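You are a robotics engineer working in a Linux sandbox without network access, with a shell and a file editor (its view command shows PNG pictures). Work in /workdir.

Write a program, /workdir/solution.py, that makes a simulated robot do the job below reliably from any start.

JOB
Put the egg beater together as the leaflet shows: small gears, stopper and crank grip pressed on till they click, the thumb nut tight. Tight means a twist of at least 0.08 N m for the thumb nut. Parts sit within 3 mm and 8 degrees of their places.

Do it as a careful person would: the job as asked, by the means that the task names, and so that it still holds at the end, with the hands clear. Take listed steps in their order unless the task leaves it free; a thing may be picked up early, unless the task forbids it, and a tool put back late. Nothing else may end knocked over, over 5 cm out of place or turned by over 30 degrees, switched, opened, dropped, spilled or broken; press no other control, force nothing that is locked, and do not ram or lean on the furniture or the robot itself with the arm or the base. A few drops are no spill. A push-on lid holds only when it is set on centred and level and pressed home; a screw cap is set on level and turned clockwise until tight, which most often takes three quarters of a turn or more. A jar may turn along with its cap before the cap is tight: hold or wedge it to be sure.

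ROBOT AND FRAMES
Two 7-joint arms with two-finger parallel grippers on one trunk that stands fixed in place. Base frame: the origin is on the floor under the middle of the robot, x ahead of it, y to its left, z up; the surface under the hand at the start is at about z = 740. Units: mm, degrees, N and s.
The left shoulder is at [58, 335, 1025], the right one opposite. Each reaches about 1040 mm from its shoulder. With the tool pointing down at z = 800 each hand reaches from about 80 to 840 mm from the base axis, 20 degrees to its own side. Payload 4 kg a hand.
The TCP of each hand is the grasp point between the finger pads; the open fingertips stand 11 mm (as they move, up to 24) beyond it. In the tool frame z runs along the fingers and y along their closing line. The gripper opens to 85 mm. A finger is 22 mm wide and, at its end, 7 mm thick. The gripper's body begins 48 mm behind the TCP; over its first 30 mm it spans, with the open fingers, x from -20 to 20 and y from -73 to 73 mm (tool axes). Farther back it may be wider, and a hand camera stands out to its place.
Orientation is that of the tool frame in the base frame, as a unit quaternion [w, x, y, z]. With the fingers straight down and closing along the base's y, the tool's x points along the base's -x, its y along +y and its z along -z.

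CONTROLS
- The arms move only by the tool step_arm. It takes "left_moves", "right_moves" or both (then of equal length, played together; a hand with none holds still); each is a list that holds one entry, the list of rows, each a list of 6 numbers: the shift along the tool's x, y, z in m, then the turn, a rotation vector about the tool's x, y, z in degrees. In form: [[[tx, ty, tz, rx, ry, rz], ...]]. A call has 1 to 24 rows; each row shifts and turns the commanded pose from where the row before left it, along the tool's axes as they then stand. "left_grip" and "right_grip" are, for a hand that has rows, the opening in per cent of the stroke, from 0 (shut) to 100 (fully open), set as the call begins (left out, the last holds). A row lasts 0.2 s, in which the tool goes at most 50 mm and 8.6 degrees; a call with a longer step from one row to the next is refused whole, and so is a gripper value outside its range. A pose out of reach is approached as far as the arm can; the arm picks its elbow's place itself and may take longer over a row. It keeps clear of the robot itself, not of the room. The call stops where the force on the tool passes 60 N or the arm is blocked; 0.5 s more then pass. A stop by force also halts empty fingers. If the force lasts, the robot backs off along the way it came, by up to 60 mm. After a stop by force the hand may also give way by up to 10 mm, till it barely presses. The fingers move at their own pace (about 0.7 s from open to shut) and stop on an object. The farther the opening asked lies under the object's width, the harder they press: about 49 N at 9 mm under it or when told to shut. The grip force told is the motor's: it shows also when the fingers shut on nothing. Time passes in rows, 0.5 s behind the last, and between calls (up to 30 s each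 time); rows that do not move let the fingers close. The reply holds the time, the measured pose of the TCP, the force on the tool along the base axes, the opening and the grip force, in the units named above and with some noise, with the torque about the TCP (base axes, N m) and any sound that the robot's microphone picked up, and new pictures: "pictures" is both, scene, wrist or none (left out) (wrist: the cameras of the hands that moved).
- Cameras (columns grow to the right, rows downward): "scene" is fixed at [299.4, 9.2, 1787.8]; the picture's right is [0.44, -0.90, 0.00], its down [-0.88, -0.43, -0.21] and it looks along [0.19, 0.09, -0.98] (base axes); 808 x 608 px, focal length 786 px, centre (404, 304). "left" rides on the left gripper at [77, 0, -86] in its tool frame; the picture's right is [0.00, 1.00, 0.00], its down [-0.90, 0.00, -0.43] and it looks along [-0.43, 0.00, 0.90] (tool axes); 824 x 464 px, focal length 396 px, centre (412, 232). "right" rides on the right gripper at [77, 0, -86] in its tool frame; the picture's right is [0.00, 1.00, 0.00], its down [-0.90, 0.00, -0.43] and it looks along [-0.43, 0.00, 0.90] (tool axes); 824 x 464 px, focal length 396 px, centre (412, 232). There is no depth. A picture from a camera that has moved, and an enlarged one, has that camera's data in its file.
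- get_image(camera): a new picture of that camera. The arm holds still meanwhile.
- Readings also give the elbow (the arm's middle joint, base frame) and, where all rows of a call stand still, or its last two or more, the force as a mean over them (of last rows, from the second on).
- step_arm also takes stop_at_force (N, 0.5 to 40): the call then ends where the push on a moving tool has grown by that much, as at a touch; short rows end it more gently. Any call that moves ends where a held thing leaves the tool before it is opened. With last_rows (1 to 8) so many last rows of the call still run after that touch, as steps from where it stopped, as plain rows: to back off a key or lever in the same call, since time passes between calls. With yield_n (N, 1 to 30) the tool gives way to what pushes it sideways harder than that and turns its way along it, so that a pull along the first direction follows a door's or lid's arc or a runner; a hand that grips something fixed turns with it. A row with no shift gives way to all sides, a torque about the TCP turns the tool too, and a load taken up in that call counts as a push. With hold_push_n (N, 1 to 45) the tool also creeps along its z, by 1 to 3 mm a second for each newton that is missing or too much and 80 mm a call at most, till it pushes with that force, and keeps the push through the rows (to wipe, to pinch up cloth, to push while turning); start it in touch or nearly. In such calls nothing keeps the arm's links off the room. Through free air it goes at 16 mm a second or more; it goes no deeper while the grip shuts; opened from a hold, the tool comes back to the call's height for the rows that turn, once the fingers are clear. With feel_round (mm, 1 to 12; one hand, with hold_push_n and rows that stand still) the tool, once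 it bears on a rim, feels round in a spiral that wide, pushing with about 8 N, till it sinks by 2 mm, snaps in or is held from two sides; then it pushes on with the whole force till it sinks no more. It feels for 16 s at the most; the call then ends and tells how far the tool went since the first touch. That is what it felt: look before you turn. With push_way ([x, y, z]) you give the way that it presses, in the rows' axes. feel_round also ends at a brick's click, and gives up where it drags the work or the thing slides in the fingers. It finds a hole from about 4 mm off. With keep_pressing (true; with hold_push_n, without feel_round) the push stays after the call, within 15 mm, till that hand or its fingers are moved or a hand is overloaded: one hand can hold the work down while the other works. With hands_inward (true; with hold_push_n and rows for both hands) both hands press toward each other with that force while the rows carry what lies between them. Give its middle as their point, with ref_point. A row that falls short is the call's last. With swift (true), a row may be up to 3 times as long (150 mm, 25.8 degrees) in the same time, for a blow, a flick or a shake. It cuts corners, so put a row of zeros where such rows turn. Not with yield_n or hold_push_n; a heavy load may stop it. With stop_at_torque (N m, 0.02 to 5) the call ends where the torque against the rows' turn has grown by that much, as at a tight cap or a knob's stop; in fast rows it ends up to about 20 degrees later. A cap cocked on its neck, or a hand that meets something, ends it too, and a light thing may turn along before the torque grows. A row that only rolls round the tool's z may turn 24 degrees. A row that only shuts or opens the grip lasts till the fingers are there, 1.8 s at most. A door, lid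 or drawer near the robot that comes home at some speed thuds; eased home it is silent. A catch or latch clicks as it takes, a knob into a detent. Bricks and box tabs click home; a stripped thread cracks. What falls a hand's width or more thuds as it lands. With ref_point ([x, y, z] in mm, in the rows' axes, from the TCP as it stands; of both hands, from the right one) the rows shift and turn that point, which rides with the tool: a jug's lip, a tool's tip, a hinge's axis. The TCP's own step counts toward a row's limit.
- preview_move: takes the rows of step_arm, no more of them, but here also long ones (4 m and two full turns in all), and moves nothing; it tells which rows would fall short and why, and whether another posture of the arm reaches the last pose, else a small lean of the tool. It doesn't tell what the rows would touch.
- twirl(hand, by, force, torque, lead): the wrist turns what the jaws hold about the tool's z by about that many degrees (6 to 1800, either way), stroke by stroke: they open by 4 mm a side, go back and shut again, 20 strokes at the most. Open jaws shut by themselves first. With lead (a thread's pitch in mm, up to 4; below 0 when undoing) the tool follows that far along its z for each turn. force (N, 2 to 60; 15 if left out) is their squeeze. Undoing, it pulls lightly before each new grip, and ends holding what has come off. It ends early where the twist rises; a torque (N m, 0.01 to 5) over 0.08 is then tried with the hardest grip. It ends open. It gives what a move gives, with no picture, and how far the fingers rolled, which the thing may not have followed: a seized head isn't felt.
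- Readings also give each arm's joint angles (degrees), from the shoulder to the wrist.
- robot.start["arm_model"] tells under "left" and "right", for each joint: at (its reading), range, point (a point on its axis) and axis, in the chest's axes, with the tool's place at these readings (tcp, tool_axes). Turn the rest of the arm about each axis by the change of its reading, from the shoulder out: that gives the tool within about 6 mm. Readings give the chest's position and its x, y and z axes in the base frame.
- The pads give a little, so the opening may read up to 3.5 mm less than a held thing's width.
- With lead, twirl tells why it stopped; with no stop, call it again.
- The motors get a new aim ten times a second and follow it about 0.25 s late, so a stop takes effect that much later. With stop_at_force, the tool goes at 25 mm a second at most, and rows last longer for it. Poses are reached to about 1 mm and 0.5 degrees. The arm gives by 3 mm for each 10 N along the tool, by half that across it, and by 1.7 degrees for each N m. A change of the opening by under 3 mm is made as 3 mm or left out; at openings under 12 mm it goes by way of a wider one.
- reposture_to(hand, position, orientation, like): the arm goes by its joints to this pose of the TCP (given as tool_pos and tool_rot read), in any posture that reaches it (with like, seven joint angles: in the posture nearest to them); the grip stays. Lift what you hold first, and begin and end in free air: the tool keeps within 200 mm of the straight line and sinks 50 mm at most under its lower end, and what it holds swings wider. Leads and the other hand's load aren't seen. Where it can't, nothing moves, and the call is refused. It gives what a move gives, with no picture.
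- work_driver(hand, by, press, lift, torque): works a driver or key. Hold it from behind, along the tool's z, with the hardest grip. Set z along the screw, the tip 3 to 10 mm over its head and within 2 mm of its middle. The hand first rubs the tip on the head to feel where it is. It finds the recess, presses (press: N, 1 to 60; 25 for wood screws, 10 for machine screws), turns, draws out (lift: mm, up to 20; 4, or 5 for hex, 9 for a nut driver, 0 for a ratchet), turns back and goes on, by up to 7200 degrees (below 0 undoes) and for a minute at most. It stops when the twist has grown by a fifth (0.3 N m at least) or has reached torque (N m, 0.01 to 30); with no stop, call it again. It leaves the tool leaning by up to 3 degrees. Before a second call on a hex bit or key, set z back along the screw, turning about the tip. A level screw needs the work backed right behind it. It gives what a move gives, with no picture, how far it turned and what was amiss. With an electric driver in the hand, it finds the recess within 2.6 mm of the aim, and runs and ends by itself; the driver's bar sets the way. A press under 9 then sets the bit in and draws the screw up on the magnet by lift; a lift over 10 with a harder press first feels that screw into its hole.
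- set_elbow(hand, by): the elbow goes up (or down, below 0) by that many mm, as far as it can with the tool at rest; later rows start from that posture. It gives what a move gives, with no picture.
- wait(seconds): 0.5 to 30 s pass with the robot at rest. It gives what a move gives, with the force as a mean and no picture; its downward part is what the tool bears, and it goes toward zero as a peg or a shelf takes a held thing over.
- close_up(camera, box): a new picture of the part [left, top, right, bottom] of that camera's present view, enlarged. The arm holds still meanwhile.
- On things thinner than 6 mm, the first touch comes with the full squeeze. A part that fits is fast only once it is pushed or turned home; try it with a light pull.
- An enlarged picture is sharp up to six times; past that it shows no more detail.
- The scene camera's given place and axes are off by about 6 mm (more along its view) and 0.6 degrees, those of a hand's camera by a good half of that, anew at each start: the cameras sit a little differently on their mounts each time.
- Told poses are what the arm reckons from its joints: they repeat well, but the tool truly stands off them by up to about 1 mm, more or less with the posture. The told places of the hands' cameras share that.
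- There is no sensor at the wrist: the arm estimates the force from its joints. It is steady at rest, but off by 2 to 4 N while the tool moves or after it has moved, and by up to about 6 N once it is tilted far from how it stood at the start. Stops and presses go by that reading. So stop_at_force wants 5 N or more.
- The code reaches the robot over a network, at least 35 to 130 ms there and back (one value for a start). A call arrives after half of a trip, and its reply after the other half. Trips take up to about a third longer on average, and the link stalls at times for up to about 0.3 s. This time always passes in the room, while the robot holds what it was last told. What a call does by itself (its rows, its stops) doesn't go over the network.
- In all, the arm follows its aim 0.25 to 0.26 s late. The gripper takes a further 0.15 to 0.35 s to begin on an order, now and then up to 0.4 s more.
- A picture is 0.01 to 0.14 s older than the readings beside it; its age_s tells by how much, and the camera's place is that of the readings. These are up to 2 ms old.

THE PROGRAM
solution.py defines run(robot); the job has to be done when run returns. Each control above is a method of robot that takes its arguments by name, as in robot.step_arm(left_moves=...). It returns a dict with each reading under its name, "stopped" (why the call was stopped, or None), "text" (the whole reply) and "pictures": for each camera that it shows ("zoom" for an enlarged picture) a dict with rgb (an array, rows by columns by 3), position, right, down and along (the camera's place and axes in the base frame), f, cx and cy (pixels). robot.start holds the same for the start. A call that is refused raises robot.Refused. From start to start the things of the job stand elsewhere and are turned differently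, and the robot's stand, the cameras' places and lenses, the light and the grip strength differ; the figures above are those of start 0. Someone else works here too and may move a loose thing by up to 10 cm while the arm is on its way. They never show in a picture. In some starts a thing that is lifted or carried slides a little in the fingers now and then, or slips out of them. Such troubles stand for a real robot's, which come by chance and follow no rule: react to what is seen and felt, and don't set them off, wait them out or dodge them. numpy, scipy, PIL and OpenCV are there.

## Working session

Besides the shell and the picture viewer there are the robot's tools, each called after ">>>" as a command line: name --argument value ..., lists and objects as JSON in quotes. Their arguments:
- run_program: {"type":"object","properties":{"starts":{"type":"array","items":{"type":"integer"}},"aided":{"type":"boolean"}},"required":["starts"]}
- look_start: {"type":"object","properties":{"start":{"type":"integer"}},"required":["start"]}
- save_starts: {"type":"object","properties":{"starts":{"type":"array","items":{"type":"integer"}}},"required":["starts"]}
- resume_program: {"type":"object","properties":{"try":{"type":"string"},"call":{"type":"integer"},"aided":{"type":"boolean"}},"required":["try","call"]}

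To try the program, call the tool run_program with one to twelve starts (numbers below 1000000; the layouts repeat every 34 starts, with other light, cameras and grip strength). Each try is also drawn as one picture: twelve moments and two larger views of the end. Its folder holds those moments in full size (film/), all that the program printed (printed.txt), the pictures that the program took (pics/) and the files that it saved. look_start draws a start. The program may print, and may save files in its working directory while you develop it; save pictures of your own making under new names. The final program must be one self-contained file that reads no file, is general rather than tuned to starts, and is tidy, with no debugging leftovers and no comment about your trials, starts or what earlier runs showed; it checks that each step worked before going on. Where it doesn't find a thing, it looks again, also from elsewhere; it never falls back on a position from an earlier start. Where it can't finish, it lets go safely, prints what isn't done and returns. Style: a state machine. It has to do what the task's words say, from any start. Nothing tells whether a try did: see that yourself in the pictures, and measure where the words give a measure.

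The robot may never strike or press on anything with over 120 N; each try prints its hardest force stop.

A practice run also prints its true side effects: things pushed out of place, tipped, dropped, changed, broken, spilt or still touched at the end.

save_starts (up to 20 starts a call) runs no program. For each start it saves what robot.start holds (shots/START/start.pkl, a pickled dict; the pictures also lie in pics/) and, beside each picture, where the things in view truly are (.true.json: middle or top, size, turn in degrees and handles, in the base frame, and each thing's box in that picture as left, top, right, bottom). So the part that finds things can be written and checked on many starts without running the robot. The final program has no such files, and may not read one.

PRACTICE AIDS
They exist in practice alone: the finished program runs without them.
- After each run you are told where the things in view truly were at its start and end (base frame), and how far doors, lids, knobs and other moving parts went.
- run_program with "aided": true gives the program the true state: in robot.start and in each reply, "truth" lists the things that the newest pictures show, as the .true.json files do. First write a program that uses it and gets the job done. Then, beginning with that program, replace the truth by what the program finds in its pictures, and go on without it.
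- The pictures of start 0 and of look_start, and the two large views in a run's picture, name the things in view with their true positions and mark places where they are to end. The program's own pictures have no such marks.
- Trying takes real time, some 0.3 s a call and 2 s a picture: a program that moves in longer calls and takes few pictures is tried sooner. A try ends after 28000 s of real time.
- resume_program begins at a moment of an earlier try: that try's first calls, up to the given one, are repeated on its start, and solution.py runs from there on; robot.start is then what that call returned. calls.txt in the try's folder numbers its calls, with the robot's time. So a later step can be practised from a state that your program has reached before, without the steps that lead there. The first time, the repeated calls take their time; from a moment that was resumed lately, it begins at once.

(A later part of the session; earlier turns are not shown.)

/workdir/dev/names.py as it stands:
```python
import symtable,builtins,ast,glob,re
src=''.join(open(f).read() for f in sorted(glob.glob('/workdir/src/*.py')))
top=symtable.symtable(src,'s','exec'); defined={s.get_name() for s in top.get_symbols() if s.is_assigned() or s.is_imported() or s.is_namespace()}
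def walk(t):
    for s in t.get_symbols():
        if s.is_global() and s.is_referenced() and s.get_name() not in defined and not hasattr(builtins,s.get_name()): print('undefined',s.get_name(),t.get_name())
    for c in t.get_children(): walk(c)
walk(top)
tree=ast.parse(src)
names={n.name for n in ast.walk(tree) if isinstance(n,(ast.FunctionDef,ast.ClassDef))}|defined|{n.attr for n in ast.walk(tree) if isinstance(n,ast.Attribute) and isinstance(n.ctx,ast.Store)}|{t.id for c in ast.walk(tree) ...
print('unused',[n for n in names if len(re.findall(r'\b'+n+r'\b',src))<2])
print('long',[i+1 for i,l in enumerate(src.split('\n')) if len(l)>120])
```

View /workdir/v/b.png

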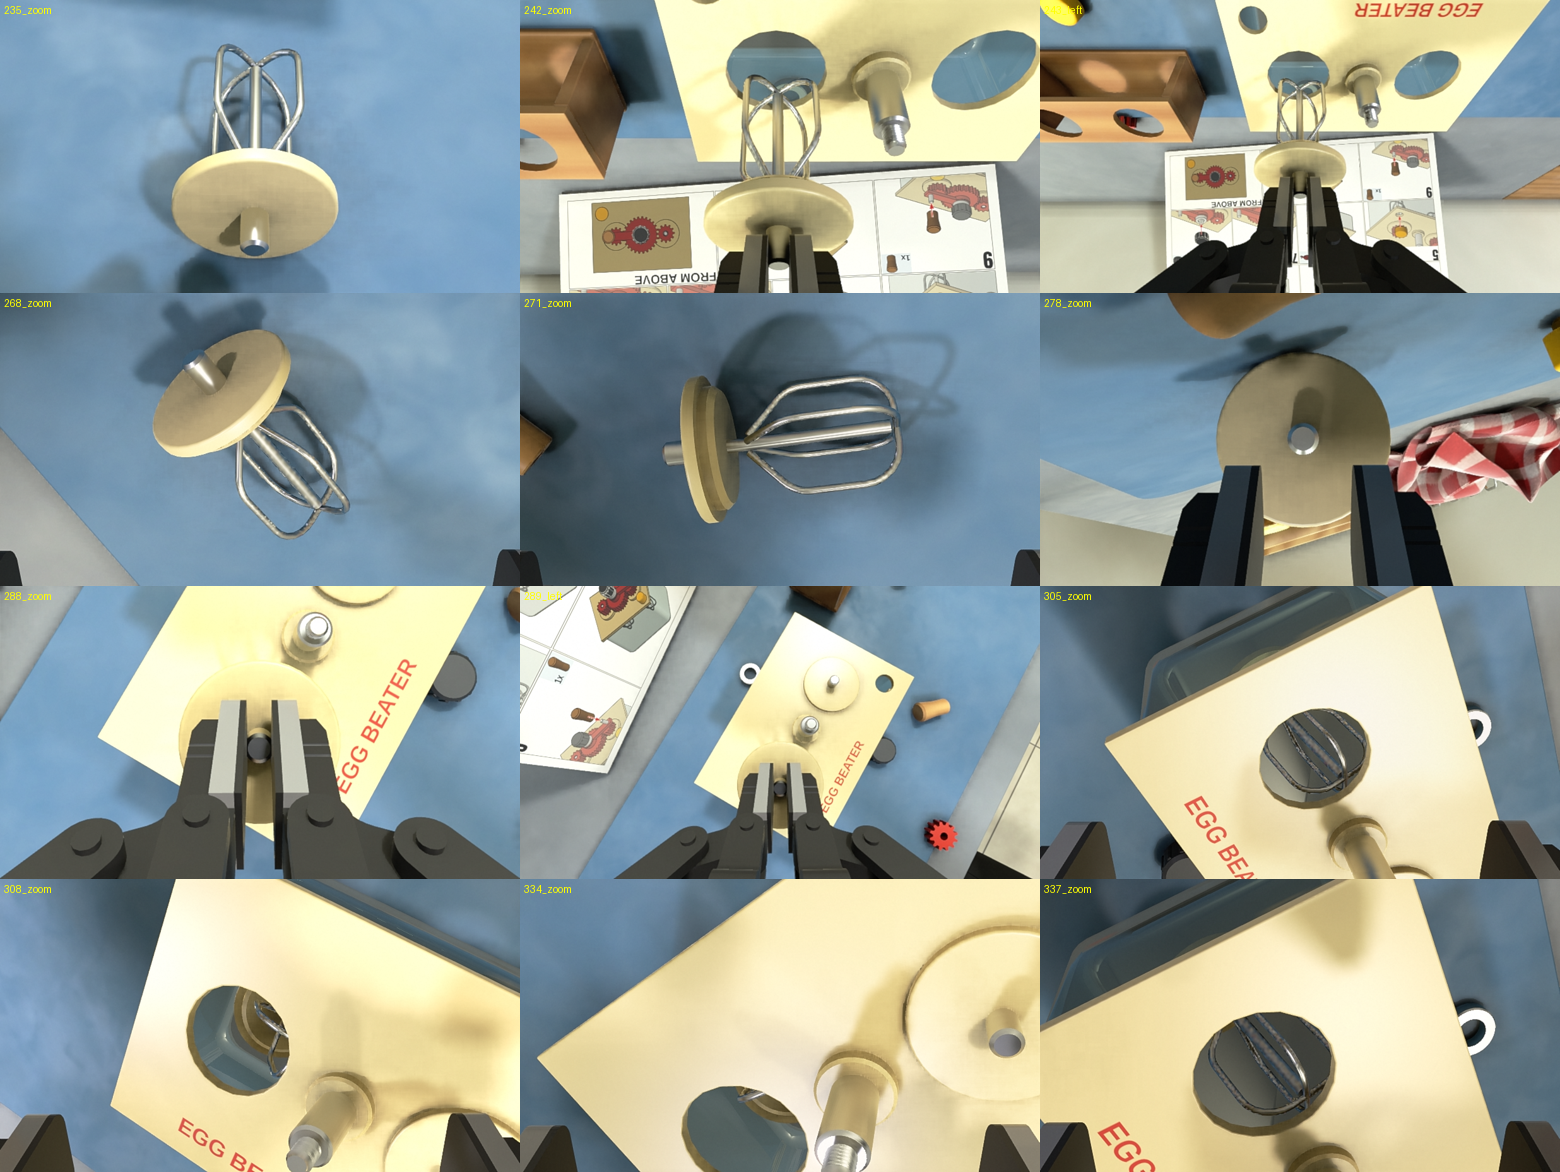

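```bash
cd /workdir && for r in 043 044 045 046; do for d in runs/${r}_start*; do n=$(grep -ci "left the tool\|slipped\|setback" $d/printed.txt); if [ "$n" != 0 ]; then echo "== $d"; grep -i "left the tool\|slipped\|setback" $d/printed.txt | cut -c1-190 | head -4; fi; done; done; diff v/final_1.py v/final_2.py
```

```text
== runs/045_start239
Setback at 'second whisk in its hole': the whisk is not where it was.
Setback at 'first small gear pressed on': the fingers missed the small gear.
== runs/045_start258
Setback at 'thumb nut tight': the thumb nut is not where it was.
== runs/046_start322
Setback at 'second whisk in its hole': the right arm was stopped in row 6 (right hand): the held thing left the tool; the commanded pose is now the measured one.
Setback at 'second whisk in its hole': the whisk cannot be taken as it lies.
== runs/046_start337
Setback at 'second whisk in its hole': the whisk is not where it was.
Setback at 'second whisk in its hole': the right arm was stopped in row 8 (right hand): the held thing left the tool; the commanded pose is now the measured one.
Setback at 'second whisk in its hole': no loose whisk is to be seen.
== runs/046_start339
Setback at 'second whisk in its hole': the left arm was stopped in row 1 (left hand): the held thing left the tool; the commanded pose is now the measured one.
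Setback at 'second whisk in its hole': the whisk cannot be taken as it lies.
Setback at 'second whisk in its hole': no loose whisk is to be seen.
Setback at 'second whisk in its hole': no loose whisk is to be seen.
1214a1215,1216
>             if self.tool.p[2] < touch.p[2] - 16.0:
>                 raise Trouble("the fingertips found nothing to press")
2694a2697
>         print(f"Setback at '{step.name}': {self.trouble}.")
2723c2726
<         if abs(work.crank_turn()) > 2.0 and self.crank_settings < 2:
---
>         if abs(work.crank_turn()) > 1.2 and self.crank_settings < 3:
```

```bash
cd /workdir; wc -l src/*.py
```

```text
   115 src/10_geometry.py
   210 src/20_shapes.py
   335 src/30_vision.py
   223 src/40_kit.py
    53 src/45_gripper.py
   106 src/50_world.py
   275 src/60_arm.py
   172 src/65_finding.py
    56 src/70_views.py
   166 src/72_lookout.py
   277 src/75_planning.py
   228 src/80_steps.py
   540 src/90_assembly.py
  2756 total
```

```bash
cd /workdir && grep -n -i "open(\|pickle\|truth\|\.json\|debug\|TODO\|start [0-9]\|run [0-9]\|trial\|earlier run\|imwrite\|\.save(" solution.py; echo ---; grep -n "print(" solution.py; echo ---; grep -n "^import\|^from" solution.py; python3 -m py_compile solution.py && echo compiles; python3 dev/names.py 2>&1 | tail -3; sed -n 1,30p solution.py; echo ...; sed -n 2625,2756p solution.py
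```

```text
---
2697:        print(f"Setback at '{step.name}': {self.trouble}.")
2746:            print(f"Not done: {'; '.join(left)}. The last trouble: {self.trouble}.")
2748:            print(f"All steps are done, but the work could not be looked over: {self.trouble}.")
2750:            print("The egg beater is put together.")
2752:            print(f"Could not make sure of: {'; '.join(dict.fromkeys(self.doubts))}.")
---
8:import contextlib
9:import functools
10:import itertools
11:import math
12:import re
13:from dataclasses import dataclass, field
15:import cv2
16:import numpy as np
17:from scipy.linalg import eigh
18:from scipy.spatial.transform import Rotation
compiles
unused ['__matmul__']
long []
"""Puts the egg beater together in the leaflet's order.

The hands' cameras find each part by fitting a model of its edges to their pictures. A planner picks an arm and a
grasp that suit both how the part lies and where it is to go. The state machine, Assembly, then fetches the part, sets
it down by touch, presses or tightens it, and looks at the result before it goes on to the next step.
"""

import contextlib
import functools
import itertools
import math
import re
from dataclasses import dataclass, field

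import cv2
import numpy as np
from scipy.linalg import eigh
from scipy.spatial.transform import Rotation

# ---------------------------------------------------------------------------
# Geometry (mm and degrees)
# ---------------------------------------------------------------------------

UP = np.array([0.0, 0.0, 1.0])


def unit(v):
    v = np.asarray(v, float)
    return v / np.maximum(np.linalg.norm(v, axis=-1, keepdims=True), 1e-12)

...
                step.tight = all(stroke(0, 12, 1.0)[1] > least for _ in range(2))
                if step.tight:
                    break
        arm.withdraw()
        return self.check

    def reseat_deck(self):
        """Take the deck by its post, or by the nut on that, and let it down into the tub."""
        work, deck, nut = self.work, self.work.base, self.work.step_for(NUT)
        self.count_setback()
        work.track_tub()
        handle, hold = (nut.part, NUT.holds[0]) if nut.done or nut is self.step else (deck, THREAD_HOLD)
        post, back = Pose(handle.pose.p), work.deck_seat() @ deck.pose.inverse()
        arm, grip = self.reach_first(plan_strokes(self.arms, handle, hold), lambda grip: (
            [post.raised(35.0) @ grip, post @ grip, back @ post @ grip], hold.width + PLAY))
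        if not arm.touch(post @ grip, 3.0, 9.0):
            arm.set_gap(0.0)
            if hold.fills(arm.gap):
                seated = back @ arm.tool
                arm.go([arm.tool.raised(7.0), seated.raised(12.0)], 4.0)
                arm.touch(seated.raised(-2.0), 1.2, 8.0)
                work.move(work.deck_seat(), self.step and self.part)
            arm.set_gap(hold.width + PLAY)
        arm.withdraw()
        return self.check if self.step else self.look_it_over

    def set_crank(self):
        """Take the crank by its grip, loosely, and bring it round to where the leaflet shows it."""
        work, step, hold = self.work, self.work.step_for(GRIP), GRIP.holds[0]
        self.crank_settings += 1
        turned, spin = work.crank_turn(), Pose(R=work.step_for(WHEEL).part.pose.R)

        def tool_at(grip, share):
            return work.seat(step.host).spun(share * turned) @ Pose(step.seat) @ grip

        options = [(arm, spin.inverse() @ grip) for arm, grip in plan_strokes(self.arms, step.part, hold)]
        arm, grip = self.reach_first(
            [(arm, grip) for arm, grip in options if abs(grip.R[1, 1]) > 0.85],
            lambda grip: ([tool_at(grip, 1).raised(35.0), tool_at(grip, 1), tool_at(grip, 0)], hold.width + PLAY))
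        work.track([arm.look()])
        if not arm.touch(tool_at(grip, 1), 3.0, 9.0):
            arm.set_gap(hold.width + 1.0)
            arm.go([tool_at(grip, share) for share in np.linspace(1, 0, 5)], 1.0)
            arm.settle(tool_at(grip, 0))
            arm.set_gap(hold.width + PLAY)
        arm.withdraw()
        return self.look_it_over

    # Ending, well or badly

    def count_setback(self):
        step = self.step or self.work.steps[-1]
        step.setbacks += 1
        if step.setbacks > self.MOST_SETBACKS:
            raise Trouble("too many tries have failed")

    def free_hands(self):
        """Lay down what is still held, and take open fingers away from everything."""
        for arm in self.arms:
            if arm.load is not None and self.plan.grasp.hold.fills(arm.gap):
                with contextlib.suppress(Trouble, self.robot.Refused):
                    self.plan.goal = plan_laying_down(arm, self.plan.grasp)
                    self.lay_down()
            if arm.load is not None and self.plan.grasp.hold.fills(arm.gap):
                arm.touch(arm.tool.raised(TABLE - arm.tool.p[2]), 4.0, 8.0)
            arm.load = None
            if arm.tool.p[2] < MAT + 200.0:
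                arm.set_gap(min(arm.gap + PLAY, STROKE))
                arm.withdraw()

    def recover(self):
        step = self.step or self.work.steps[-1]
        print(f"Setback at '{step.name}': {self.trouble}.")
        step.setbacks += 1
        if step.setbacks > self.MOST_SETBACKS + 2:
            return self.finish
        self.free_hands()
        self.relaying = False
        if step.setbacks > self.MOST_SETBACKS:
            return self.finish
        if self.step is None:
            return self.look_it_over
        if not self.calibrated:
            return self.survey
        if self.on_the_work:
            return self.check
        return self.next_step if isinstance(self.trouble, OutOfReach) and step.setbacks < 3 else self.look_afresh

    def look_it_over(self):
        """Make sure that later steps have left the earlier ones as they were."""
        work = self.work
        views = self.lookout.views_round(work.base, distance=110.0)
        if not work.track(views):
            work.find()
            views = self.lookout.views_round(work.base, distance=110.0)
        if work.rides_on_rim(views):
            return self.reseat_deck
        work.track_tub()
        if not work.covers_tub():
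            return self.reseat_deck
        work.track_crank(views)
        if abs(work.crank_turn()) > 1.2 and self.crank_settings < 3:
            return self.set_crank
        if abs(work.crank_turn()) > 7.0:
            self.doubts.append("crank as the leaflet shows it")
        for step in work.steps[2:]:
            part = step.part
            part.pose, _ = fit(part.shape, part.pose, views, 2.0, LEVEL, work.screens(part))
            hits = np.concatenate([Matches(view, part.shape, part.pose, 2.4, work.screens(part)).hits(0.8)
                                   for view in views])
            if not work.is_home(step) or (len(hits) > 40 and hits.mean() < LIKELY):
                self.doubts.append(step.name)
        self.looked_over = True
        return self.finish

    def finish(self):
        for arm in self.arms:
            with contextlib.suppress(Trouble, self.robot.Refused):
                arm.go_home()
        left = [step.name for step in self.work.steps if not step.done]
        if left:
            print(f"Not done: {'; '.join(left)}. The last trouble: {self.trouble}.")
        elif not self.looked_over:
            print(f"All steps are done, but the work could not be looked over: {self.trouble}.")
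        elif not self.doubts:
            print("The egg beater is put together.")
        if self.doubts:
            print(f"Could not make sure of: {'; '.join(dict.fromkeys(self.doubts))}.")


def run(robot):
    Assembly(robot).run()
```

```bash
cd /workdir && grep -l "left the tool" runs/0[2-4]*_start*/log.txt 2>/dev/null; echo; for d in runs/046_start*; do echo "$d: $(tail -1 $d/printed.txt | cut -c1-160) | $(tail -1 $d/calls.txt)"; done
```

```text
runs/022_start8/log.txt
runs/025_start11/log.txt
runs/030_start13/log.txt
runs/033_start101/log.txt
runs/033_start79/log.txt
runs/033_start91/log.txt
runs/034_start79/log.txt

runs/046_start311: The egg beater is put together. | 918 1538.0 s step_arm
runs/046_start317: The egg beater is put together. | 889 1397.3 s step_arm
runs/046_start322: The egg beater is put together. | 925 1480.9 s reposture_to
runs/046_start333: The egg beater is put together. | 834 1336.7 s step_arm
runs/046_start334: The egg beater is put together. | 837 1322.7 s reposture_to
runs/046_start335: The egg beater is put together. | 821 1329.9 s reposture_to
runs/046_start336: The egg beater is put together. | 747 1180.4 s reposture_to
runs/046_start337: The egg beater is put together. | 1019 1706.6 s step_arm
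runs/046_start338: The egg beater is put together. | 849 1330.5 s step_arm
runs/046_start339: Not done: second whisk in its hole; first small gear pressed on; second small gear pressed on; stopper pressed in; crank wheel on the post; collar on the post;  | 841 1297.2 s step_arm
```

>>> run_program --starts '[340,341,354,355,357,358,359,360,361,362,365,366]'

```text
start 340: the program ran to its end; ended at 1913 s after 1111 calls; force stops 0; side effects: beater whisk0 is still touched; picture: runs/047_start340/film.png
truly, at the start (base frame, mm): beater tub middle [529.0, -38.0, 788.0], turned -92.0 degrees; gear deck middle [594.0, 241.0, 774.0], turned -143.0 degrees; whisk head middle [624.0, 5.0, 767.0], turned -88.0 degrees; whisk head middle [449.0, -182.0, 767.0], turned 39.0 degrees; crank wheel middle [379.0, 58.0, 764.0], turned 28.0 degrees; steel collar middle [420.0, -25.0, 751.0], turned 99.0 degrees; small gear middle [658.0, -154.0, 754.0], turned -179.0 degrees; small gear middle [343.0, -57.0, 754.0], turned 85.0 degrees; thumb nut middle [361.0, 266.0, 756.0], turned 154.0 degrees; crank grip middle [323.0, 171.0, 754.0], turned 139.0 degrees; filler stopper middle [338.0, -221.0, 757.0], turned -103.0 degrees; whisk stand middle [592.0, -275.0, 782.0], turned -92.0 degrees; egg beater board middle [499.0, -37.0, 744.0], turned -92.0 degrees; red napkin middle [556.0, -572.0, 756.0], its own corners [[517.0, -600.0, 741.0], [461.0, -535.0, 741.0], [537.0, -476.0, 750.0], [666.0, -662.0, 741.0]], 27% lying open
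truly, at the end (base frame, mm): beater tub middle [528.0, -38.0, 788.0], turned -91.0 degrees; gear deck middle [528.0, -39.0, 848.0], turned -91.0 degrees; whisk head middle [366.0, -534.0, 1062.0], turned 0.0 degrees; whisk head middle [456.0, -142.0, 767.0], turned 11.0 degrees; crank wheel middle [379.0, 58.0, 764.0], turned 29.0 degrees; steel collar middle [420.0, -25.0, 751.0], turned 99.0 degrees; small gear middle [658.0, -154.0, 754.0], turned -179.0 degrees; small gear middle [343.0, -56.0, 754.0], turned 86.0 degrees; thumb nut middle [362.0, 266.0, 756.0], turned 154.0 degrees; crank grip middle [323.0, 170.0, 754.0], turned 152.0 degrees; filler stopper middle [338.0, -221.0, 757.0], turned -103.0 degrees; red napkin middle [556.0, -572.0, 756.0], its own corners [[517.0, -600.0, 741.0], [461.0, -535.0, 741.0], [537.0, -476.0, 750.0], [666.0, -662.0, 741.0]], 27% lying open; egg carrier middle [575.0, 575.0, 770.0], turned -90.0 degrees; egg bread half middle [380.0, -765.0, 748.0], turned -86.0 degrees; egg bread half middle [468.0, -765.0, 748.0], turned -93.0 degrees; whisk stand middle [592.0, -275.0, 782.0], turned -92.0 degrees
Setback at 'first whisk in its hole': the whisk is not where it was.
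Setback at 'first whisk in its hole': the fingers met something on their way to the whisk.
Setback at 'first whisk in its hole': the fingers met something on their way to the whisk.
Setback at 'first whisk in its hole': the fingers missed the whisk.
Setback at 'first whisk in its hole': the fingers met something on their way to the whisk.
Setback at 'first whisk in its hole': the right arm fell short.
Setback at 'first whisk in its hole': the fingers met something on their way to the whisk.
Setback at 'first whisk in its hole': the fingers missed the whisk.
Setback at 'first whisk in its hole': the fingers met something on their way to the whisk.
Not done: first whisk in its hole; second whisk in its hole; first small gear pressed on; second small gear pressed on; stopper pressed in; crank wheel on the post; collar on the post; thumb nut tight; crank grip pressed on. The last trouble: the fingers met something on their way to the whisk.

start 341: the program ran to its end; ended at 1390 s after 857 calls; force stops 0; side effects: none; picture: runs/047_start341/film.png
truly, at the start (base frame, mm): beater tub middle [503.0, -15.0, 788.0], turned -85.0 degrees; gear deck middle [547.0, 215.0, 774.0], turned -83.0 degrees; whisk head middle [486.0, -212.0, 767.0], turned 56.0 degrees; whisk head middle [519.0, -351.0, 767.0], turned -58.0 degrees; crank wheel middle [406.0, 201.0, 764.0], turned 110.0 degrees; steel collar middle [359.0, -267.0, 751.0], turned 176.0 degrees; small gear middle [693.0, -269.0, 754.0], turned 152.0 degrees; small gear middle [652.0, -95.0, 754.0], turned 171.0 degrees; thumb nut middle [659.0, -170.0, 756.0], turned 82.0 degrees; crank grip middle [599.0, -241.0, 758.0], turned -94.0 degrees; filler stopper middle [367.0, -127.0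, 757.0], turned 160.0 degrees; egg beater board middle [526.0, -109.0, 744.0], turned -91.0 degrees; whisk stand middle [624.0, -345.0, 782.0], turned -91.0 degrees
truly, at the end (base frame, mm): beater tub middle [507.0, -19.0, 788.0], turned -85.0 degrees; gear deck middle [507.0, -20.0, 848.0], turned 95.0 degrees; whisk head middle [504.0, 24.0, 810.0], turned -8.0 degrees; whisk head middle [510.0, -64.0, 810.0], turned 95.0 degrees; crank wheel middle [505.0, -2.0, 854.0], turned 95.0 degrees; steel collar middle [507.0, -20.0, 860.0], turned -166.0 degrees; small gear middle [510.0, -64.0, 843.0], turned -131.0 degrees; small gear middle [504.0, 24.0, 843.0], turned -101.0 degrees; thumb nut middle [507.0, -20.0, 873.0], turned 171.0 degrees; crank grip middle [502.0, 38.0, 874.0], turned -51.0 degrees; filler stopper middle [542.0, 52.0, 837.0], turned -14.0 degrees; egg carrier middle [575.0, 475.0, 770.0], turned -90.0 degrees; red napkin middle [556.0, -672.0, 756.0], its own corners [[517.0, -700.0, 741.0], [461.0, -635.0, 741.0], [537.0, -576.0, 750.0], [666.0, -762.0, 741.0]], 27% lying open; egg carrier middle [575.0, 665.0, 770.0], turned -90.0 degrees; whisk stand middle [624.0, -345.0, 782.0], turned -91.0 degrees
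Setback at 'second whisk in its hole': the whisk is not where it was.
The egg beater is put together.

start 354: the program ran to its end; ended at 1295 s after 828 calls; force stops 0; side effects: none; picture: runs/047_start354/film.png
truly, at the start (base frame, mm): beater tub middle [576.0, -186.0, 788.0], turned -88.0 degrees; gear deck middle [639.0, 88.0, 774.0], turned -71.0 degrees; whisk head middle [723.0, -294.0, 763.0], turned 46.0 degrees; whisk head middle [765.0, -450.0, 759.0], turned 42.0 degrees; crank wheel middle [437.0, 51.0, 764.0], turned 90.0 degrees; steel collar middle [435.0, -379.0, 751.0], turned 64.0 degrees; small gear middle [514.0, -19.0, 754.0], turned -168.0 degrees; small gear middle [469.0, -154.0, 754.0], turned -126.0 degrees; thumb nut middle [523.0, -315.0, 756.0], turned 95.0 degrees; crank grip middle [397.0, -205.0, 758.0], turned 115.0 degrees; filler stopper middle [440.0, -450.0, 757.0], turned 94.0 degrees; whisk stand middle [653.0, -419.0, 782.0], turned -88.0 degrees; red napkin middle [606.0, -672.0, 756.0], its own corners [[567.0, -700.0, 741.0], [511.0, -635.0, 741.0], [587.0, -576.0, 750.0], [716.0, -762.0, 741.0]], 27% lying open; egg beater board middle [546.0, -187.0, 744.0], turned -88.0 degrees; egg beater leaflet middle [874.0, -50.0, 873.0], turned -87.0 degrees
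truly, at the end (base frame, mm): beater tub middle [575.0, -188.0, 788.0], turned -89.0 degrees; gear deck middle [575.0, -187.0, 848.0], turned -89.0 degrees; whisk head middle [576.0, -231.0, 810.0], turned -167.0 degrees; whisk head middle [574.0, -143.0, 810.0], turned -5.0 degrees; crank wheel middle [576.0, -205.0, 854.0], turned -88.0 degrees; small gear middle [574.0, -143.0, 843.0], turned 107.0 degrees; small gear middle [576.0, -231.0, 843.0], turned -13.0 degrees; thumb nut middle [575.0, -187.0, 873.0], turned -73.0 degrees; crank grip middle [577.0, -245.0, 874.0], turned 88.0 degrees; filler stopper middle [536.0, -257.0, 837.0], turned 94.0 degrees; egg carrier middle [625.0, 475.0, 770.0], turned -90.0 degrees; whisk stand middle [653.0, -419.0, 782.0], turned -88.0 degrees; red napkin middle [606.0, -672.0, 756.0], its own corners [[567.0, -700.0, 741.0], [511.0, -635.0, 741.0], [587.0, -576.0, 750.0], [716.0, -762.0, 741.0]], 27% lying open
The egg beater is put together.

start 355: the program ran to its end; ended at 1407 s after 886 calls; force stops 0; side effects: none; picture: runs/047_start355/film.png
truly, at the start (base frame, mm): beater tub middle [584.0, 109.0, 788.0], turned -84.0 degrees; gear deck middle [631.0, 346.0, 774.0], turned -78.0 degrees; whisk head middle [517.0, -109.0, 767.0], turned -86.0 degrees; whisk head middle [520.0, -19.0, 767.0], turned 5.0 degrees; crank wheel middle [487.0, 408.0, 764.0], turned -5.0 degrees; steel collar middle [692.0, 82.0, 751.0], turned 128.0 degrees; small gear middle [730.0, -156.0, 754.0], turned -127.0 degrees; small gear middle [479.0, -209.0, 754.0], turned -154.0 degrees; thumb nut middle [714.0, 174.0, 756.0], turned 163.0 degrees; crank grip middle [364.0, 178.0, 750.0],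 turned 103.0 degrees; filler stopper middle [437.0, 35.0, 760.0], turned -65.0 degrees; egg beater board middle [565.0, 50.0, 744.0], turned -91.0 degrees; whisk stand middle [663.0, -186.0, 782.0], turned -91.0 degrees
truly, at the end (base frame, mm): beater tub middle [586.0, 108.0, 788.0], turned -84.0 degrees; gear deck middle [586.0, 109.0, 848.0], turned -84.0 degrees; whisk head middle [581.0, 152.0, 810.0], turned 31.0 degrees; whisk head middle [591.0, 64.0, 810.0], turned -48.0 degrees; crank wheel middle [588.0, 91.0, 854.0], turned -84.0 degrees; steel collar middle [586.0, 109.0, 860.0], turned -111.0 degrees; small gear middle [591.0, 64.0, 843.0], turned -9.0 degrees; small gear middle [581.0, 152.0, 843.0], turned 82.0 degrees; thumb nut middle [586.0, 109.0, 873.0], turned 59.0 degrees; crank grip middle [592.0, 51.0, 874.0], turned 83.0 degrees; filler stopper middle [553.0, 36.0, 837.0], turned -51.0 degrees; egg bread half middle [430.0, -665.0, 748.0], turned -86.0 degrees; egg bread half middle [518.0, -665.0, 748.0], turned -93.0 degrees; red napkin middle [606.0, -472.0, 756.0], its own corners [[567.0, -500.0, 741.0], [511.0, -435.0, 741.0], [587.0, -376.0, 750.0], [716.0, -562.0, 741.0]], 27% lying open; egg bread half middle [606.0, -665.0, 748.0], turned -88.0 degrees
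Setback at 'second small gear pressed on': the fingers missed the small gear.
The egg beater is put together.

start 357: the program ran to its end; ended at 1373 s after 823 calls; force stops 0; side effects: none; picture: runs/047_start357/film.png
truly, at the start (base frame, mm): beater tub middle [461.0, -40.0, 788.0], turned -2.0 degrees; gear deck middle [552.0, 264.0, 774.0], turned -71.0 degrees; whisk head middle [651.0, -241.0, 768.0], turned -84.0 degrees; whisk head middle [664.0, -5.0, 763.0], turned 52.0 degrees; crank wheel middle [371.0, 260.0, 764.0], turned -76.0 degrees; steel collar middle [425.0, 345.0, 751.0], turned -98.0 degrees; small gear middle [335.0, 44.0, 754.0], turned 120.0 degrees; small gear middle [509.0, -282.0, 754.0], turned 36.0 degrees; thumb nut middle [386.0, -130.0, 756.0], turned 25.0 degrees; crank grip middle [642.0, 78.0, 758.0], turned 19.0 degrees; filler stopper middle [423.0, -255.0, 757.0], turned -88.0 degrees; whisk stand middle [593.0, -227.0, 782.0], turned -91.0 degrees; red napkin middle [556.0, -472.0, 756.0], its own corners [[517.0, -500.0, 741.0], [461.0, -435.0, 741.0], [537.0, -376.0, 750.0], [666.0, -562.0, 741.0]], 27% lying open; egg beater board middle [495.0, 9.0, 744.0], turned -91.0 degrees
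truly, at the end (base frame, mm): beater tub middle [463.0, -40.0, 788.0], turned -3.0 degrees; gear deck middle [462.0, -40.0, 848.0], turned -4.0 degrees; whisk head middle [419.0, -36.0, 810.0], turned 46.0 degrees; whisk head middle [506.0, -43.0, 810.0], turned -138.0 degrees; crank wheel middle [480.0, -41.0, 854.0], turned -3.0 degrees; steel collar middle [463.0, -40.0, 860.0], turned 4.0 degrees; small gear middle [506.0, -43.0, 843.0], turned 133.0 degrees; small gear middle [419.0, -36.0, 843.0], turned 45.0 degrees; thumb nut middle [462.0, -40.0, 873.0], turned -56.0 degrees; crank grip middle [520.0, -43.0, 874.0], turned 164.0 degrees; filler stopper middle [529.0, -85.0, 837.0], turned -6.0 degrees; egg bread half middle [380.0, -665.0, 748.0], turned -86.0 degrees; red napkin middle [556.0, -472.0, 756.0], its own corners [[517.0, -500.0, 741.0], [461.0, -435.0, 741.0], [537.0, -376.0, 750.0], [666.0, -562.0, 741.0]], 27% lying open; egg bread half middle [468.0, -665.0, 748.0], turned -93.0 degrees; egg carrier middle [575.0, 675.0, 770.0], turned -90.0 degrees
The egg beater is put together.

start 358: the program ran to its end; ended at 1559 s after 957 calls; force stops 0; side effects: none; picture: runs/047_start358/film.png
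truly, at the start (base frame, mm): beater tub middle [500.0, 43.0, 788.0], turned -19.0 degrees; gear deck middle [704.0, 156.0, 774.0], turned 72.0 degrees; whisk head middle [482.0, -294.0, 767.0], turned 65.0 degrees; whisk head middle [790.0, -467.0, 759.0], turned -32.0 degrees; crank wheel middle [466.0, 228.0, 764.0], turned 151.0 degrees; steel collar middle [740.0, -51.0, 751.0], turned -84.0 degrees; small gear middle [518.0, -201.0, 754.0], turned 59.0 degrees; small gear middle [493.0, -140.0, 754.0], turned -70.0 degrees; thumb nut middle [613.0, -322.0, 756.0], turned 161.0 degrees; crank grip middle [728.0, -91.0, 758.0], turned 54.0 degrees; filler stopper middle [417.0, -324.0, 752.0], turned -88.0 degrees; egg beater board middle [602.0, -62.0, 744.0], turned -88.0 degrees; whisk stand middle [709.0, -294.0, 782.0], turned -88.0 degrees
truly, at the end (base frame, mm): beater tub middle [498.0, 38.0, 788.0], turned -22.0 degrees; gear deck middle [497.0, 38.0, 848.0], turned -22.0 degrees; whisk head middle [538.0, 21.0, 810.0], turned -168.0 degrees; whisk head middle [456.0, 55.0, 810.0], turned 102.0 degrees; crank wheel middle [514.0, 31.0, 854.0], turned -22.0 degrees; steel collar middle [497.0, 38.0, 860.0], turned -14.0 degrees; small gear middle [456.0, 55.0, 843.0], turned 54.0 degrees; small gear middle [538.0, 21.0, 843.0], turned -99.0 degrees; thumb nut middle [497.0, 38.0, 873.0], turned 134.0 degrees; crank grip middle [551.0, 17.0, 874.0], turned -142.0 degrees; filler stopper middle [546.0, -25.0, 837.0], turned 65.0 degrees; red napkin middle [656.0, -622.0, 756.0], its own corners [[617.0, -650.0, 741.0], [561.0, -584.0, 741.0], [637.0, -526.0, 749.0], [766.0, -711.0, 741.0]], 27% lying open; egg carrier middle [675.0, 525.0, 770.0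], turned -90.0 degrees; egg bread half middle [480.0, -815.0, 748.0], turned -86.0 degrees
Setback at 'deck on the tub': the deck does not go into its place.
The egg beater is put together.

start 359: the program ran to its end; ended at 1276 s after 811 calls; force stops 0; side effects: none; picture: runs/047_start359/film.png
truly, at the start (base frame, mm): beater tub middle [514.0, 2.0, 788.0], turned 35.0 degrees; gear deck middle [643.0, 318.0, 773.0], turned -7.0 degrees; whisk head middle [526.0, -285.0, 767.0], turned -109.0 degrees; whisk head middle [370.0, -188.0, 763.0], turned -51.0 degrees; crank wheel middle [394.0, 277.0, 764.0], turned -23.0 degrees; steel collar middle [490.0, 181.0, 751.0], turned 49.0 degrees; small gear middle [425.0, -262.0, 754.0], turned -76.0 degrees; small gear middle [651.0, 19.0, 754.0], turned -157.0 degrees; thumb nut middle [673.0, 105.0, 756.0], turned 130.0 degrees; crank grip middle [446.0, -218.0, 758.0], turned -105.0 degrees; filler stopper middle [680.0, -364.0, 757.0], turned -65.0 degrees; whisk stand middle [634.0, -248.0, 782.0], turned -90.0 degrees; egg beater board middle [534.0, -13.0, 744.0], turned -90.0 degrees; red napkin middle [556.0, -522.0, 756.0], its own corners [[517.0, -550.0, 741.0], [461.0, -485.0, 741.0], [537.0, -426.0, 750.0], [666.0, -612.0, 741.0]], 27% lying open
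truly, at the end (base frame, mm): beater tub middle [519.0, 4.0, 788.0], turned 35.0 degrees; gear deck middle [518.0, 4.0, 848.0], turned 35.0 degrees; whisk head middle [482.0, -22.0, 810.0], turned 72.0 degrees; whisk head middle [555.0, 30.0, 810.0], turned 30.0 degrees; crank wheel middle [533.0, 15.0, 854.0], turned 36.0 degrees; steel collar middle [518.0, 4.0, 860.0], turned 71.0 degrees; small gear middle [482.0, -22.0, 843.0], turned -40.0 degrees; small gear middle [555.0, 30.0, 843.0], turned -131.0 degrees; thumb nut middle [518.0, 4.0, 873.0], turned 162.0 degrees; crank grip middle [565.0, 38.0, 874.0], turned -76.0 degrees; filler stopper middle [598.0, 10.0, 837.0], turned -19.0 degrees; red napkin middle [556.0, -522.0, 756.0], its own corners [[517.0, -550.0, 741.0], [461.0, -485.0, 741.0], [537.0, -426.0, 750.0], [666.0, -612.0, 741.0]], 27% lying open; egg bread half middle [380.0, -715.0, 748.0], turned -86.0 degrees; egg bread half middle [468.0, -715.0, 748.0], turned -93.0 degrees; egg carrier middle [575.0, 625.0, 770.0], turned -90.0 degrees; egg bread half middle [556.0, -715.0, 748.0], turned -88.0 degrees
The egg beater is put together.

start 360: the program ran to its end; ended at 1295 s after 857 calls; force stops 0; side effects: none; picture: runs/047_start360/film.png
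truly, at the start (base frame, mm): beater tub middle [650.0, -134.0, 788.0], turned -57.0 degrees; gear deck middle [654.0, 164.0, 774.0], turned 51.0 degrees; whisk head middle [525.0, -437.0, 767.0], turned -67.0 degrees; whisk head middle [766.0, -375.0, 759.0], turned -43.0 degrees; crank wheel middle [464.0, -19.0, 764.0], turned -162.0 degrees; steel collar middle [513.0, 254.0, 751.0], turned -178.0 degrees; small gear middle [379.0, -92.0, 751.0], turned -77.0 degrees; small gear middle [507.0, -174.0, 754.0], turned 91.0 degrees; thumb nut middle [469.0, -407.0, 756.0], turned 144.0 degrees; crank grip middle [546.0, -4.0, 758.0], turned 175.0 degrees; filler stopper middle [524.0, -350.0, 757.0], turned 79.0 degrees; egg beater board middle [560.0, -110.0, 744.0], turned -90.0 degrees; red napkin middle [606.0, -622.0, 756.0], its own corners [[567.0, -650.0, 741.0], [511.0, -584.0, 741.0], [587.0, -526.0, 750.0], [716.0, -712.0, 741.0]], 27% lying open
truly, at the end (base frame, mm): beater tub middle [653.0, -132.0, 788.0], turned -62.0 degrees; gear deck middle [654.0, -133.0, 848.0], turned 118.0 degrees; whisk head middle [675.0, -172.0, 810.0], turned -177.0 degrees; whisk head middle [633.0, -94.0, 810.0], turned -159.0 degrees; crank wheel middle [645.0, -117.0, 854.0], turned 118.0 degrees; steel collar middle [654.0, -133.0, 860.0], turned 163.0 degrees; small gear middle [675.0, -172.0, 843.0], turned 44.0 degrees; small gear middle [633.0, -94.0, 843.0], turned -137.0 degrees; thumb nut middle [654.0, -133.0, 873.0], turned -97.0 degrees; crank grip middle [627.0, -82.0, 874.0], turned 174.0 degrees; filler stopper middle [657.0, -53.0, 837.0], turned -77.0 degrees; red napkin middle [606.0, -622.0, 756.0], its own corners [[567.0, -650.0, 741.0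], [511.0, -584.0, 741.0], [587.0, -526.0, 750.0], [716.0, -712.0, 741.0]], 27% lying open; egg carrier middle [625.0, 525.0, 770.0], turned -90.0 degrees; egg bread half middle [430.0, -815.0, 748.0], turned -86.0 degrees; whisk stand middle [662.0, -344.0, 782.0], turned -90.0 degrees
Setback at 'crank grip pressed on': the crank grip is not where it was.
The egg beater is put together.

start 361: the program ran to its end; ended at 1396 s after 855 calls; force stops 0; side effects: none; picture: runs/047_start361/film.png
truly, at the start (base frame, mm): beater tub middle [586.0, 26.0, 788.0], turned 170.0 degrees; gear deck middle [607.0, 194.0, 774.0], turned -91.0 degrees; whisk head middle [448.0, -18.0, 767.0], turned 79.0 degrees; whisk head middle [408.0, -122.0, 767.0], turned 140.0 degrees; crank wheel middle [489.0, 207.0, 764.0], turned -89.0 degrees; steel collar middle [375.0, 212.0, 751.0], turned -131.0 degrees; small gear middle [373.0, -257.0, 754.0], turned -138.0 degrees; small gear middle [424.0, -346.0, 754.0], turned 72.0 degrees; thumb nut middle [344.0, 120.0, 754.0], turned -147.0 degrees; crank grip middle [406.0, 75.0, 758.0], turned 87.0 degrees; filler stopper middle [545.0, -217.0, 757.0], turned 73.0 degrees; egg beater board middle [516.0, -39.0, 744.0], turned -91.0 degrees; whisk stand middle [611.0, -276.0, 782.0], turned -91.0 degrees
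truly, at the end (base frame, mm): beater tub middle [601.0, -4.0, 788.0], turned 166.0 degrees; gear deck middle [602.0, -4.0, 848.0], turned 165.0 degrees; whisk head middle [559.0, 7.0, 810.0], turned 117.0 degrees; whisk head middle [644.0, -15.0, 810.0], turned -154.0 degrees; crank wheel middle [585.0, 1.0, 854.0], turned 165.0 degrees; steel collar middle [602.0, -4.0, 860.0], turned -32.0 degrees; small gear middle [559.0, 7.0, 843.0], turned 30.0 degrees; small gear middle [644.0, -15.0, 843.0], turned -90.0 degrees; thumb nut middle [602.0, -4.0, 873.0], turned 34.0 degrees; crank grip middle [546.0, 11.0, 874.0], turned -166.0 degrees; filler stopper middle [545.0, 53.0, 837.0], turned -13.0 degrees; red napkin middle [556.0, -572.0, 756.0], its own corners [[517.0, -600.0, 741.0], [461.0, -535.0, 741.0], [537.0, -476.0, 750.0], [666.0, -662.0, 741.0]], 27% lying open; egg carrier middle [575.0, 575.0, 770.0], turned -90.0 degrees; egg bread half middle [380.0, -765.0, 748.0], turned -86.0 degrees; egg bread half middle [468.0, -765.0, 748.0], turned -93.0 degrees; egg bread half middle [556.0, -765.0, 748.0], turned -88.0 degrees
Setback at 'crank grip pressed on': the crank grip is not where it was.
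The egg beater is put together.

start 362: the program ran to its end; ended at 1217 s after 737 calls; force stops 0; side effects: none; picture: runs/047_start362/film.png
truly, at the start (base frame, mm): beater tub middle [641.0, 41.0, 788.0], turned -88.0 degrees; gear deck middle [638.0, 377.0, 774.0], turned -1.0 degrees; whisk head middle [748.0, 97.0, 767.0], turned 37.0 degrees; whisk head middle [651.0, -416.0, 759.0], turned 40.0 degrees; crank wheel middle [472.0, 377.0, 764.0], turned 124.0 degrees; steel collar middle [439.0, 5.0, 750.0], turned -31.0 degrees; small gear middle [749.0, -329.0, 752.0], turned 162.0 degrees; small gear middle [764.0, -76.0, 754.0], turned 139.0 degrees; thumb nut middle [510.0, 110.0, 756.0], turned -115.0 degrees; crank grip middle [510.0, -98.0, 758.0], turned 97.0 degrees; filler stopper middle [459.0, -164.0, 757.0], turned 20.0 degrees; whisk stand middle [717.0, -192.0, 782.0], turned -88.0 degrees; egg beater board middle [611.0, 40.0, 744.0], turned -88.0 degrees; red napkin middle [656.0, -522.0, 756.0], its own corners [[617.0, -550.0, 741.0], [560.0, -485.0, 741.0], [631.0, -428.0, 750.0], [766.0, -612.0, 741.0]], 27% lying open
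truly, at the end (base frame, mm): beater tub middle [644.0, 39.0, 788.0], turned -89.0 degrees; gear deck middle [644.0, 39.0, 848.0], turned -89.0 degrees; whisk head middle [645.0, -5.0, 810.0], turned -170.0 degrees; whisk head middle [644.0, 83.0, 810.0], turned 26.0 degrees; crank wheel middle [644.0, 22.0, 854.0], turned -88.0 degrees; steel collar middle [644.0, 40.0, 860.0], turned 123.0 degrees; small gear middle [644.0, 83.0, 843.0], turned -44.0 degrees; small gear middle [645.0, -5.0, 843.0], turned 169.0 degrees; thumb nut middle [644.0, 39.0, 873.0], turned 26.0 degrees; crank grip middle [646.0, -18.0, 874.0], turned -164.0 degrees; filler stopper middle [605.0, -30.0, 837.0], turned 15.0 degrees; egg bread half middle [480.0, -715.0, 748.0], turned -86.0 degrees; red napkin middle [655.0, -522.0, 755.0], its own corners [[617.0, -550.0, 741.0], [561.0, -485.0, 741.0], [616.0, -441.0, 746.0], [766.0, -612.0, 741.0]], 27% lying open; egg bread half middle [568.0, -715.0, 748.0], turned -93.0 degrees; egg carrier middle [675.0, 625.0, 770.0], turned -90.0 degrees
The egg beater is put together.

start 365: the program ran to its end; ended at 1266 s after 795 calls; force stops 0; side effects: none; picture: runs/047_start365/film.png
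truly, at the start (base frame, mm): beater tub middle [544.0, -89.0, 788.0], turned -91.0 degrees; gear deck middle [605.0, 145.0, 774.0], turned -91.0 degrees; whisk head middle [527.0, -460.0, 763.0], turned -41.0 degrees; whisk head middle [524.0, -261.0, 767.0], turned 115.0 degrees; crank wheel middle [479.0, 171.0, 764.0], turned -47.0 degrees; steel collar middle [347.0, -245.0, 751.0], turned 112.0 degrees; small gear middle [600.0, -207.0, 754.0], turned 153.0 degrees; small gear middle [691.0, -88.0, 752.0], turned 37.0 degrees; thumb nut middle [340.0, -7.0, 754.0], turned 121.0 degrees; crank grip middle [472.0, 80.0, 758.0], turned -160.0 degrees; filler stopper middle [694.0, -302.0, 751.0], turned -30.0 degrees; whisk stand middle [609.0, -325.0, 782.0], turned -91.0 degrees; egg beater board middle [514.0, -88.0, 744.0], turned -91.0 degrees; red napkin middle [556.0, -571.0, 756.0], its own corners [[517.0, -600.0, 741.0], [461.0, -534.0, 741.0], [538.0, -474.0, 741.0], [666.0, -662.0, 741.0]], 27% lying open
truly, at the end (base frame, mm): beater tub middle [549.0, -82.0, 788.0], turned -93.0 degrees; gear deck middle [549.0, -82.0, 848.0], turned -93.0 degrees; whisk head middle [551.0, -37.0, 810.0], turned -13.0 degrees; whisk head middle [546.0, -125.0, 810.0], turned -140.0 degrees; crank wheel middle [548.0, -99.0, 854.0], turned -92.0 degrees; steel collar middle [549.0, -81.0, 860.0], turned 15.0 degrees; small gear middle [546.0, -125.0, 843.0], turned -22.0 degrees; small gear middle [551.0, -37.0, 843.0], turned -46.0 degrees; thumb nut middle [549.0, -82.0, 873.0], turned 23.0 degrees; crank grip middle [547.0, -139.0, 874.0], turned 79.0 degrees; filler stopper middle [505.0, -148.0, 837.0], turned 42.0 degrees; red napkin middle [556.0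, -571.0, 756.0], its own corners [[517.0, -600.0, 741.0], [461.0, -534.0, 741.0], [538.0, -474.0, 741.0], [666.0, -662.0, 741.0]], 27% lying open; egg carrier middle [575.0, 575.0, 770.0], turned -90.0 degrees; egg bread half middle [380.0, -765.0, 748.0], turned -86.0 degrees; egg bread half middle [468.0, -765.0, 748.0], turned -93.0 degrees; whisk stand middle [609.0, -325.0, 782.0], turned -91.0 degrees
The egg beater is put together.

start 366: the program ran to its end; ended at 1484 s after 924 calls; force stops 0; side effects: none; picture: runs/047_start366/film.png
truly, at the start (base frame, mm): beater tub middle [589.0, -135.0, 788.0], turned -87.0 degrees; gear deck middle [641.0, 139.0, 774.0], turned 21.0 degrees; whisk head middle [666.0, -261.0, 767.0], turned 103.0 degrees; whisk head middle [484.0, -322.0, 767.0], turned 53.0 degrees; crank wheel middle [408.0, 115.0, 764.0], turned -146.0 degrees; steel collar middle [548.0, -21.0, 751.0], turned -107.0 degrees; small gear middle [646.0, -17.0, 754.0], turned 176.0 degrees; small gear middle [712.0, -168.0, 754.0], turned 9.0 degrees; thumb nut middle [469.0, -80.0, 756.0], turned -70.0 degrees; crank grip middle [666.0, -170.0, 758.0], turned 139.0 degrees; filler stopper middle [378.0, -327.0, 749.0], turned 162.0 degrees; egg beater board middle [559.0, -137.0, 744.0], turned -87.0 degrees; whisk stand middle [671.0, -366.0, 782.0], turned -87.0 degrees; egg beater leaflet middle [892.0, -6.0, 873.0], turned -85.0 degrees
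truly, at the end (base frame, mm): beater tub middle [591.0, -138.0, 788.0], turned -90.0 degrees; gear deck middle [592.0, -137.0, 848.0], turned -91.0 degrees; whisk head middle [592.0, -181.0, 810.0], turned 122.0 degrees; whisk head middle [592.0, -93.0, 810.0], turned 83.0 degrees; crank wheel middle [592.0, -155.0, 854.0], turned -90.0 degrees; steel collar middle [592.0, -136.0, 861.0], turned -78.0 degrees; small gear middle [592.0, -93.0, 843.0], turned -166.0 degrees; small gear middle [592.0, -181.0, 843.0], turned 104.0 degrees; thumb nut middle [592.0, -137.0, 873.0], turned -162.0 degrees; crank grip middle [592.0, -194.0, 874.0], turned -97.0 degrees; filler stopper middle [551.0, -206.0, 837.0], turned 165.0 degrees; red napkin middle [606.0, -622.0, 756.0], its own corners [[567.0, -650.0, 741.0], [511.0, -584.0, 741.0], [587.0, -526.0, 750.0], [716.0, -712.0, 741.0]], 27% lying open; egg carrier middle [625.0, 525.0, 770.0], turned -90.0 degrees; egg bread half middle [430.0, -815.0, 748.0], turned -86.0 degrees; whisk stand middle [672.0, -366.0, 782.0], turned -87.0 degrees
Setback at 'crank wheel on the post': the crank wheel is not where it was.
The egg beater is put together.
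```

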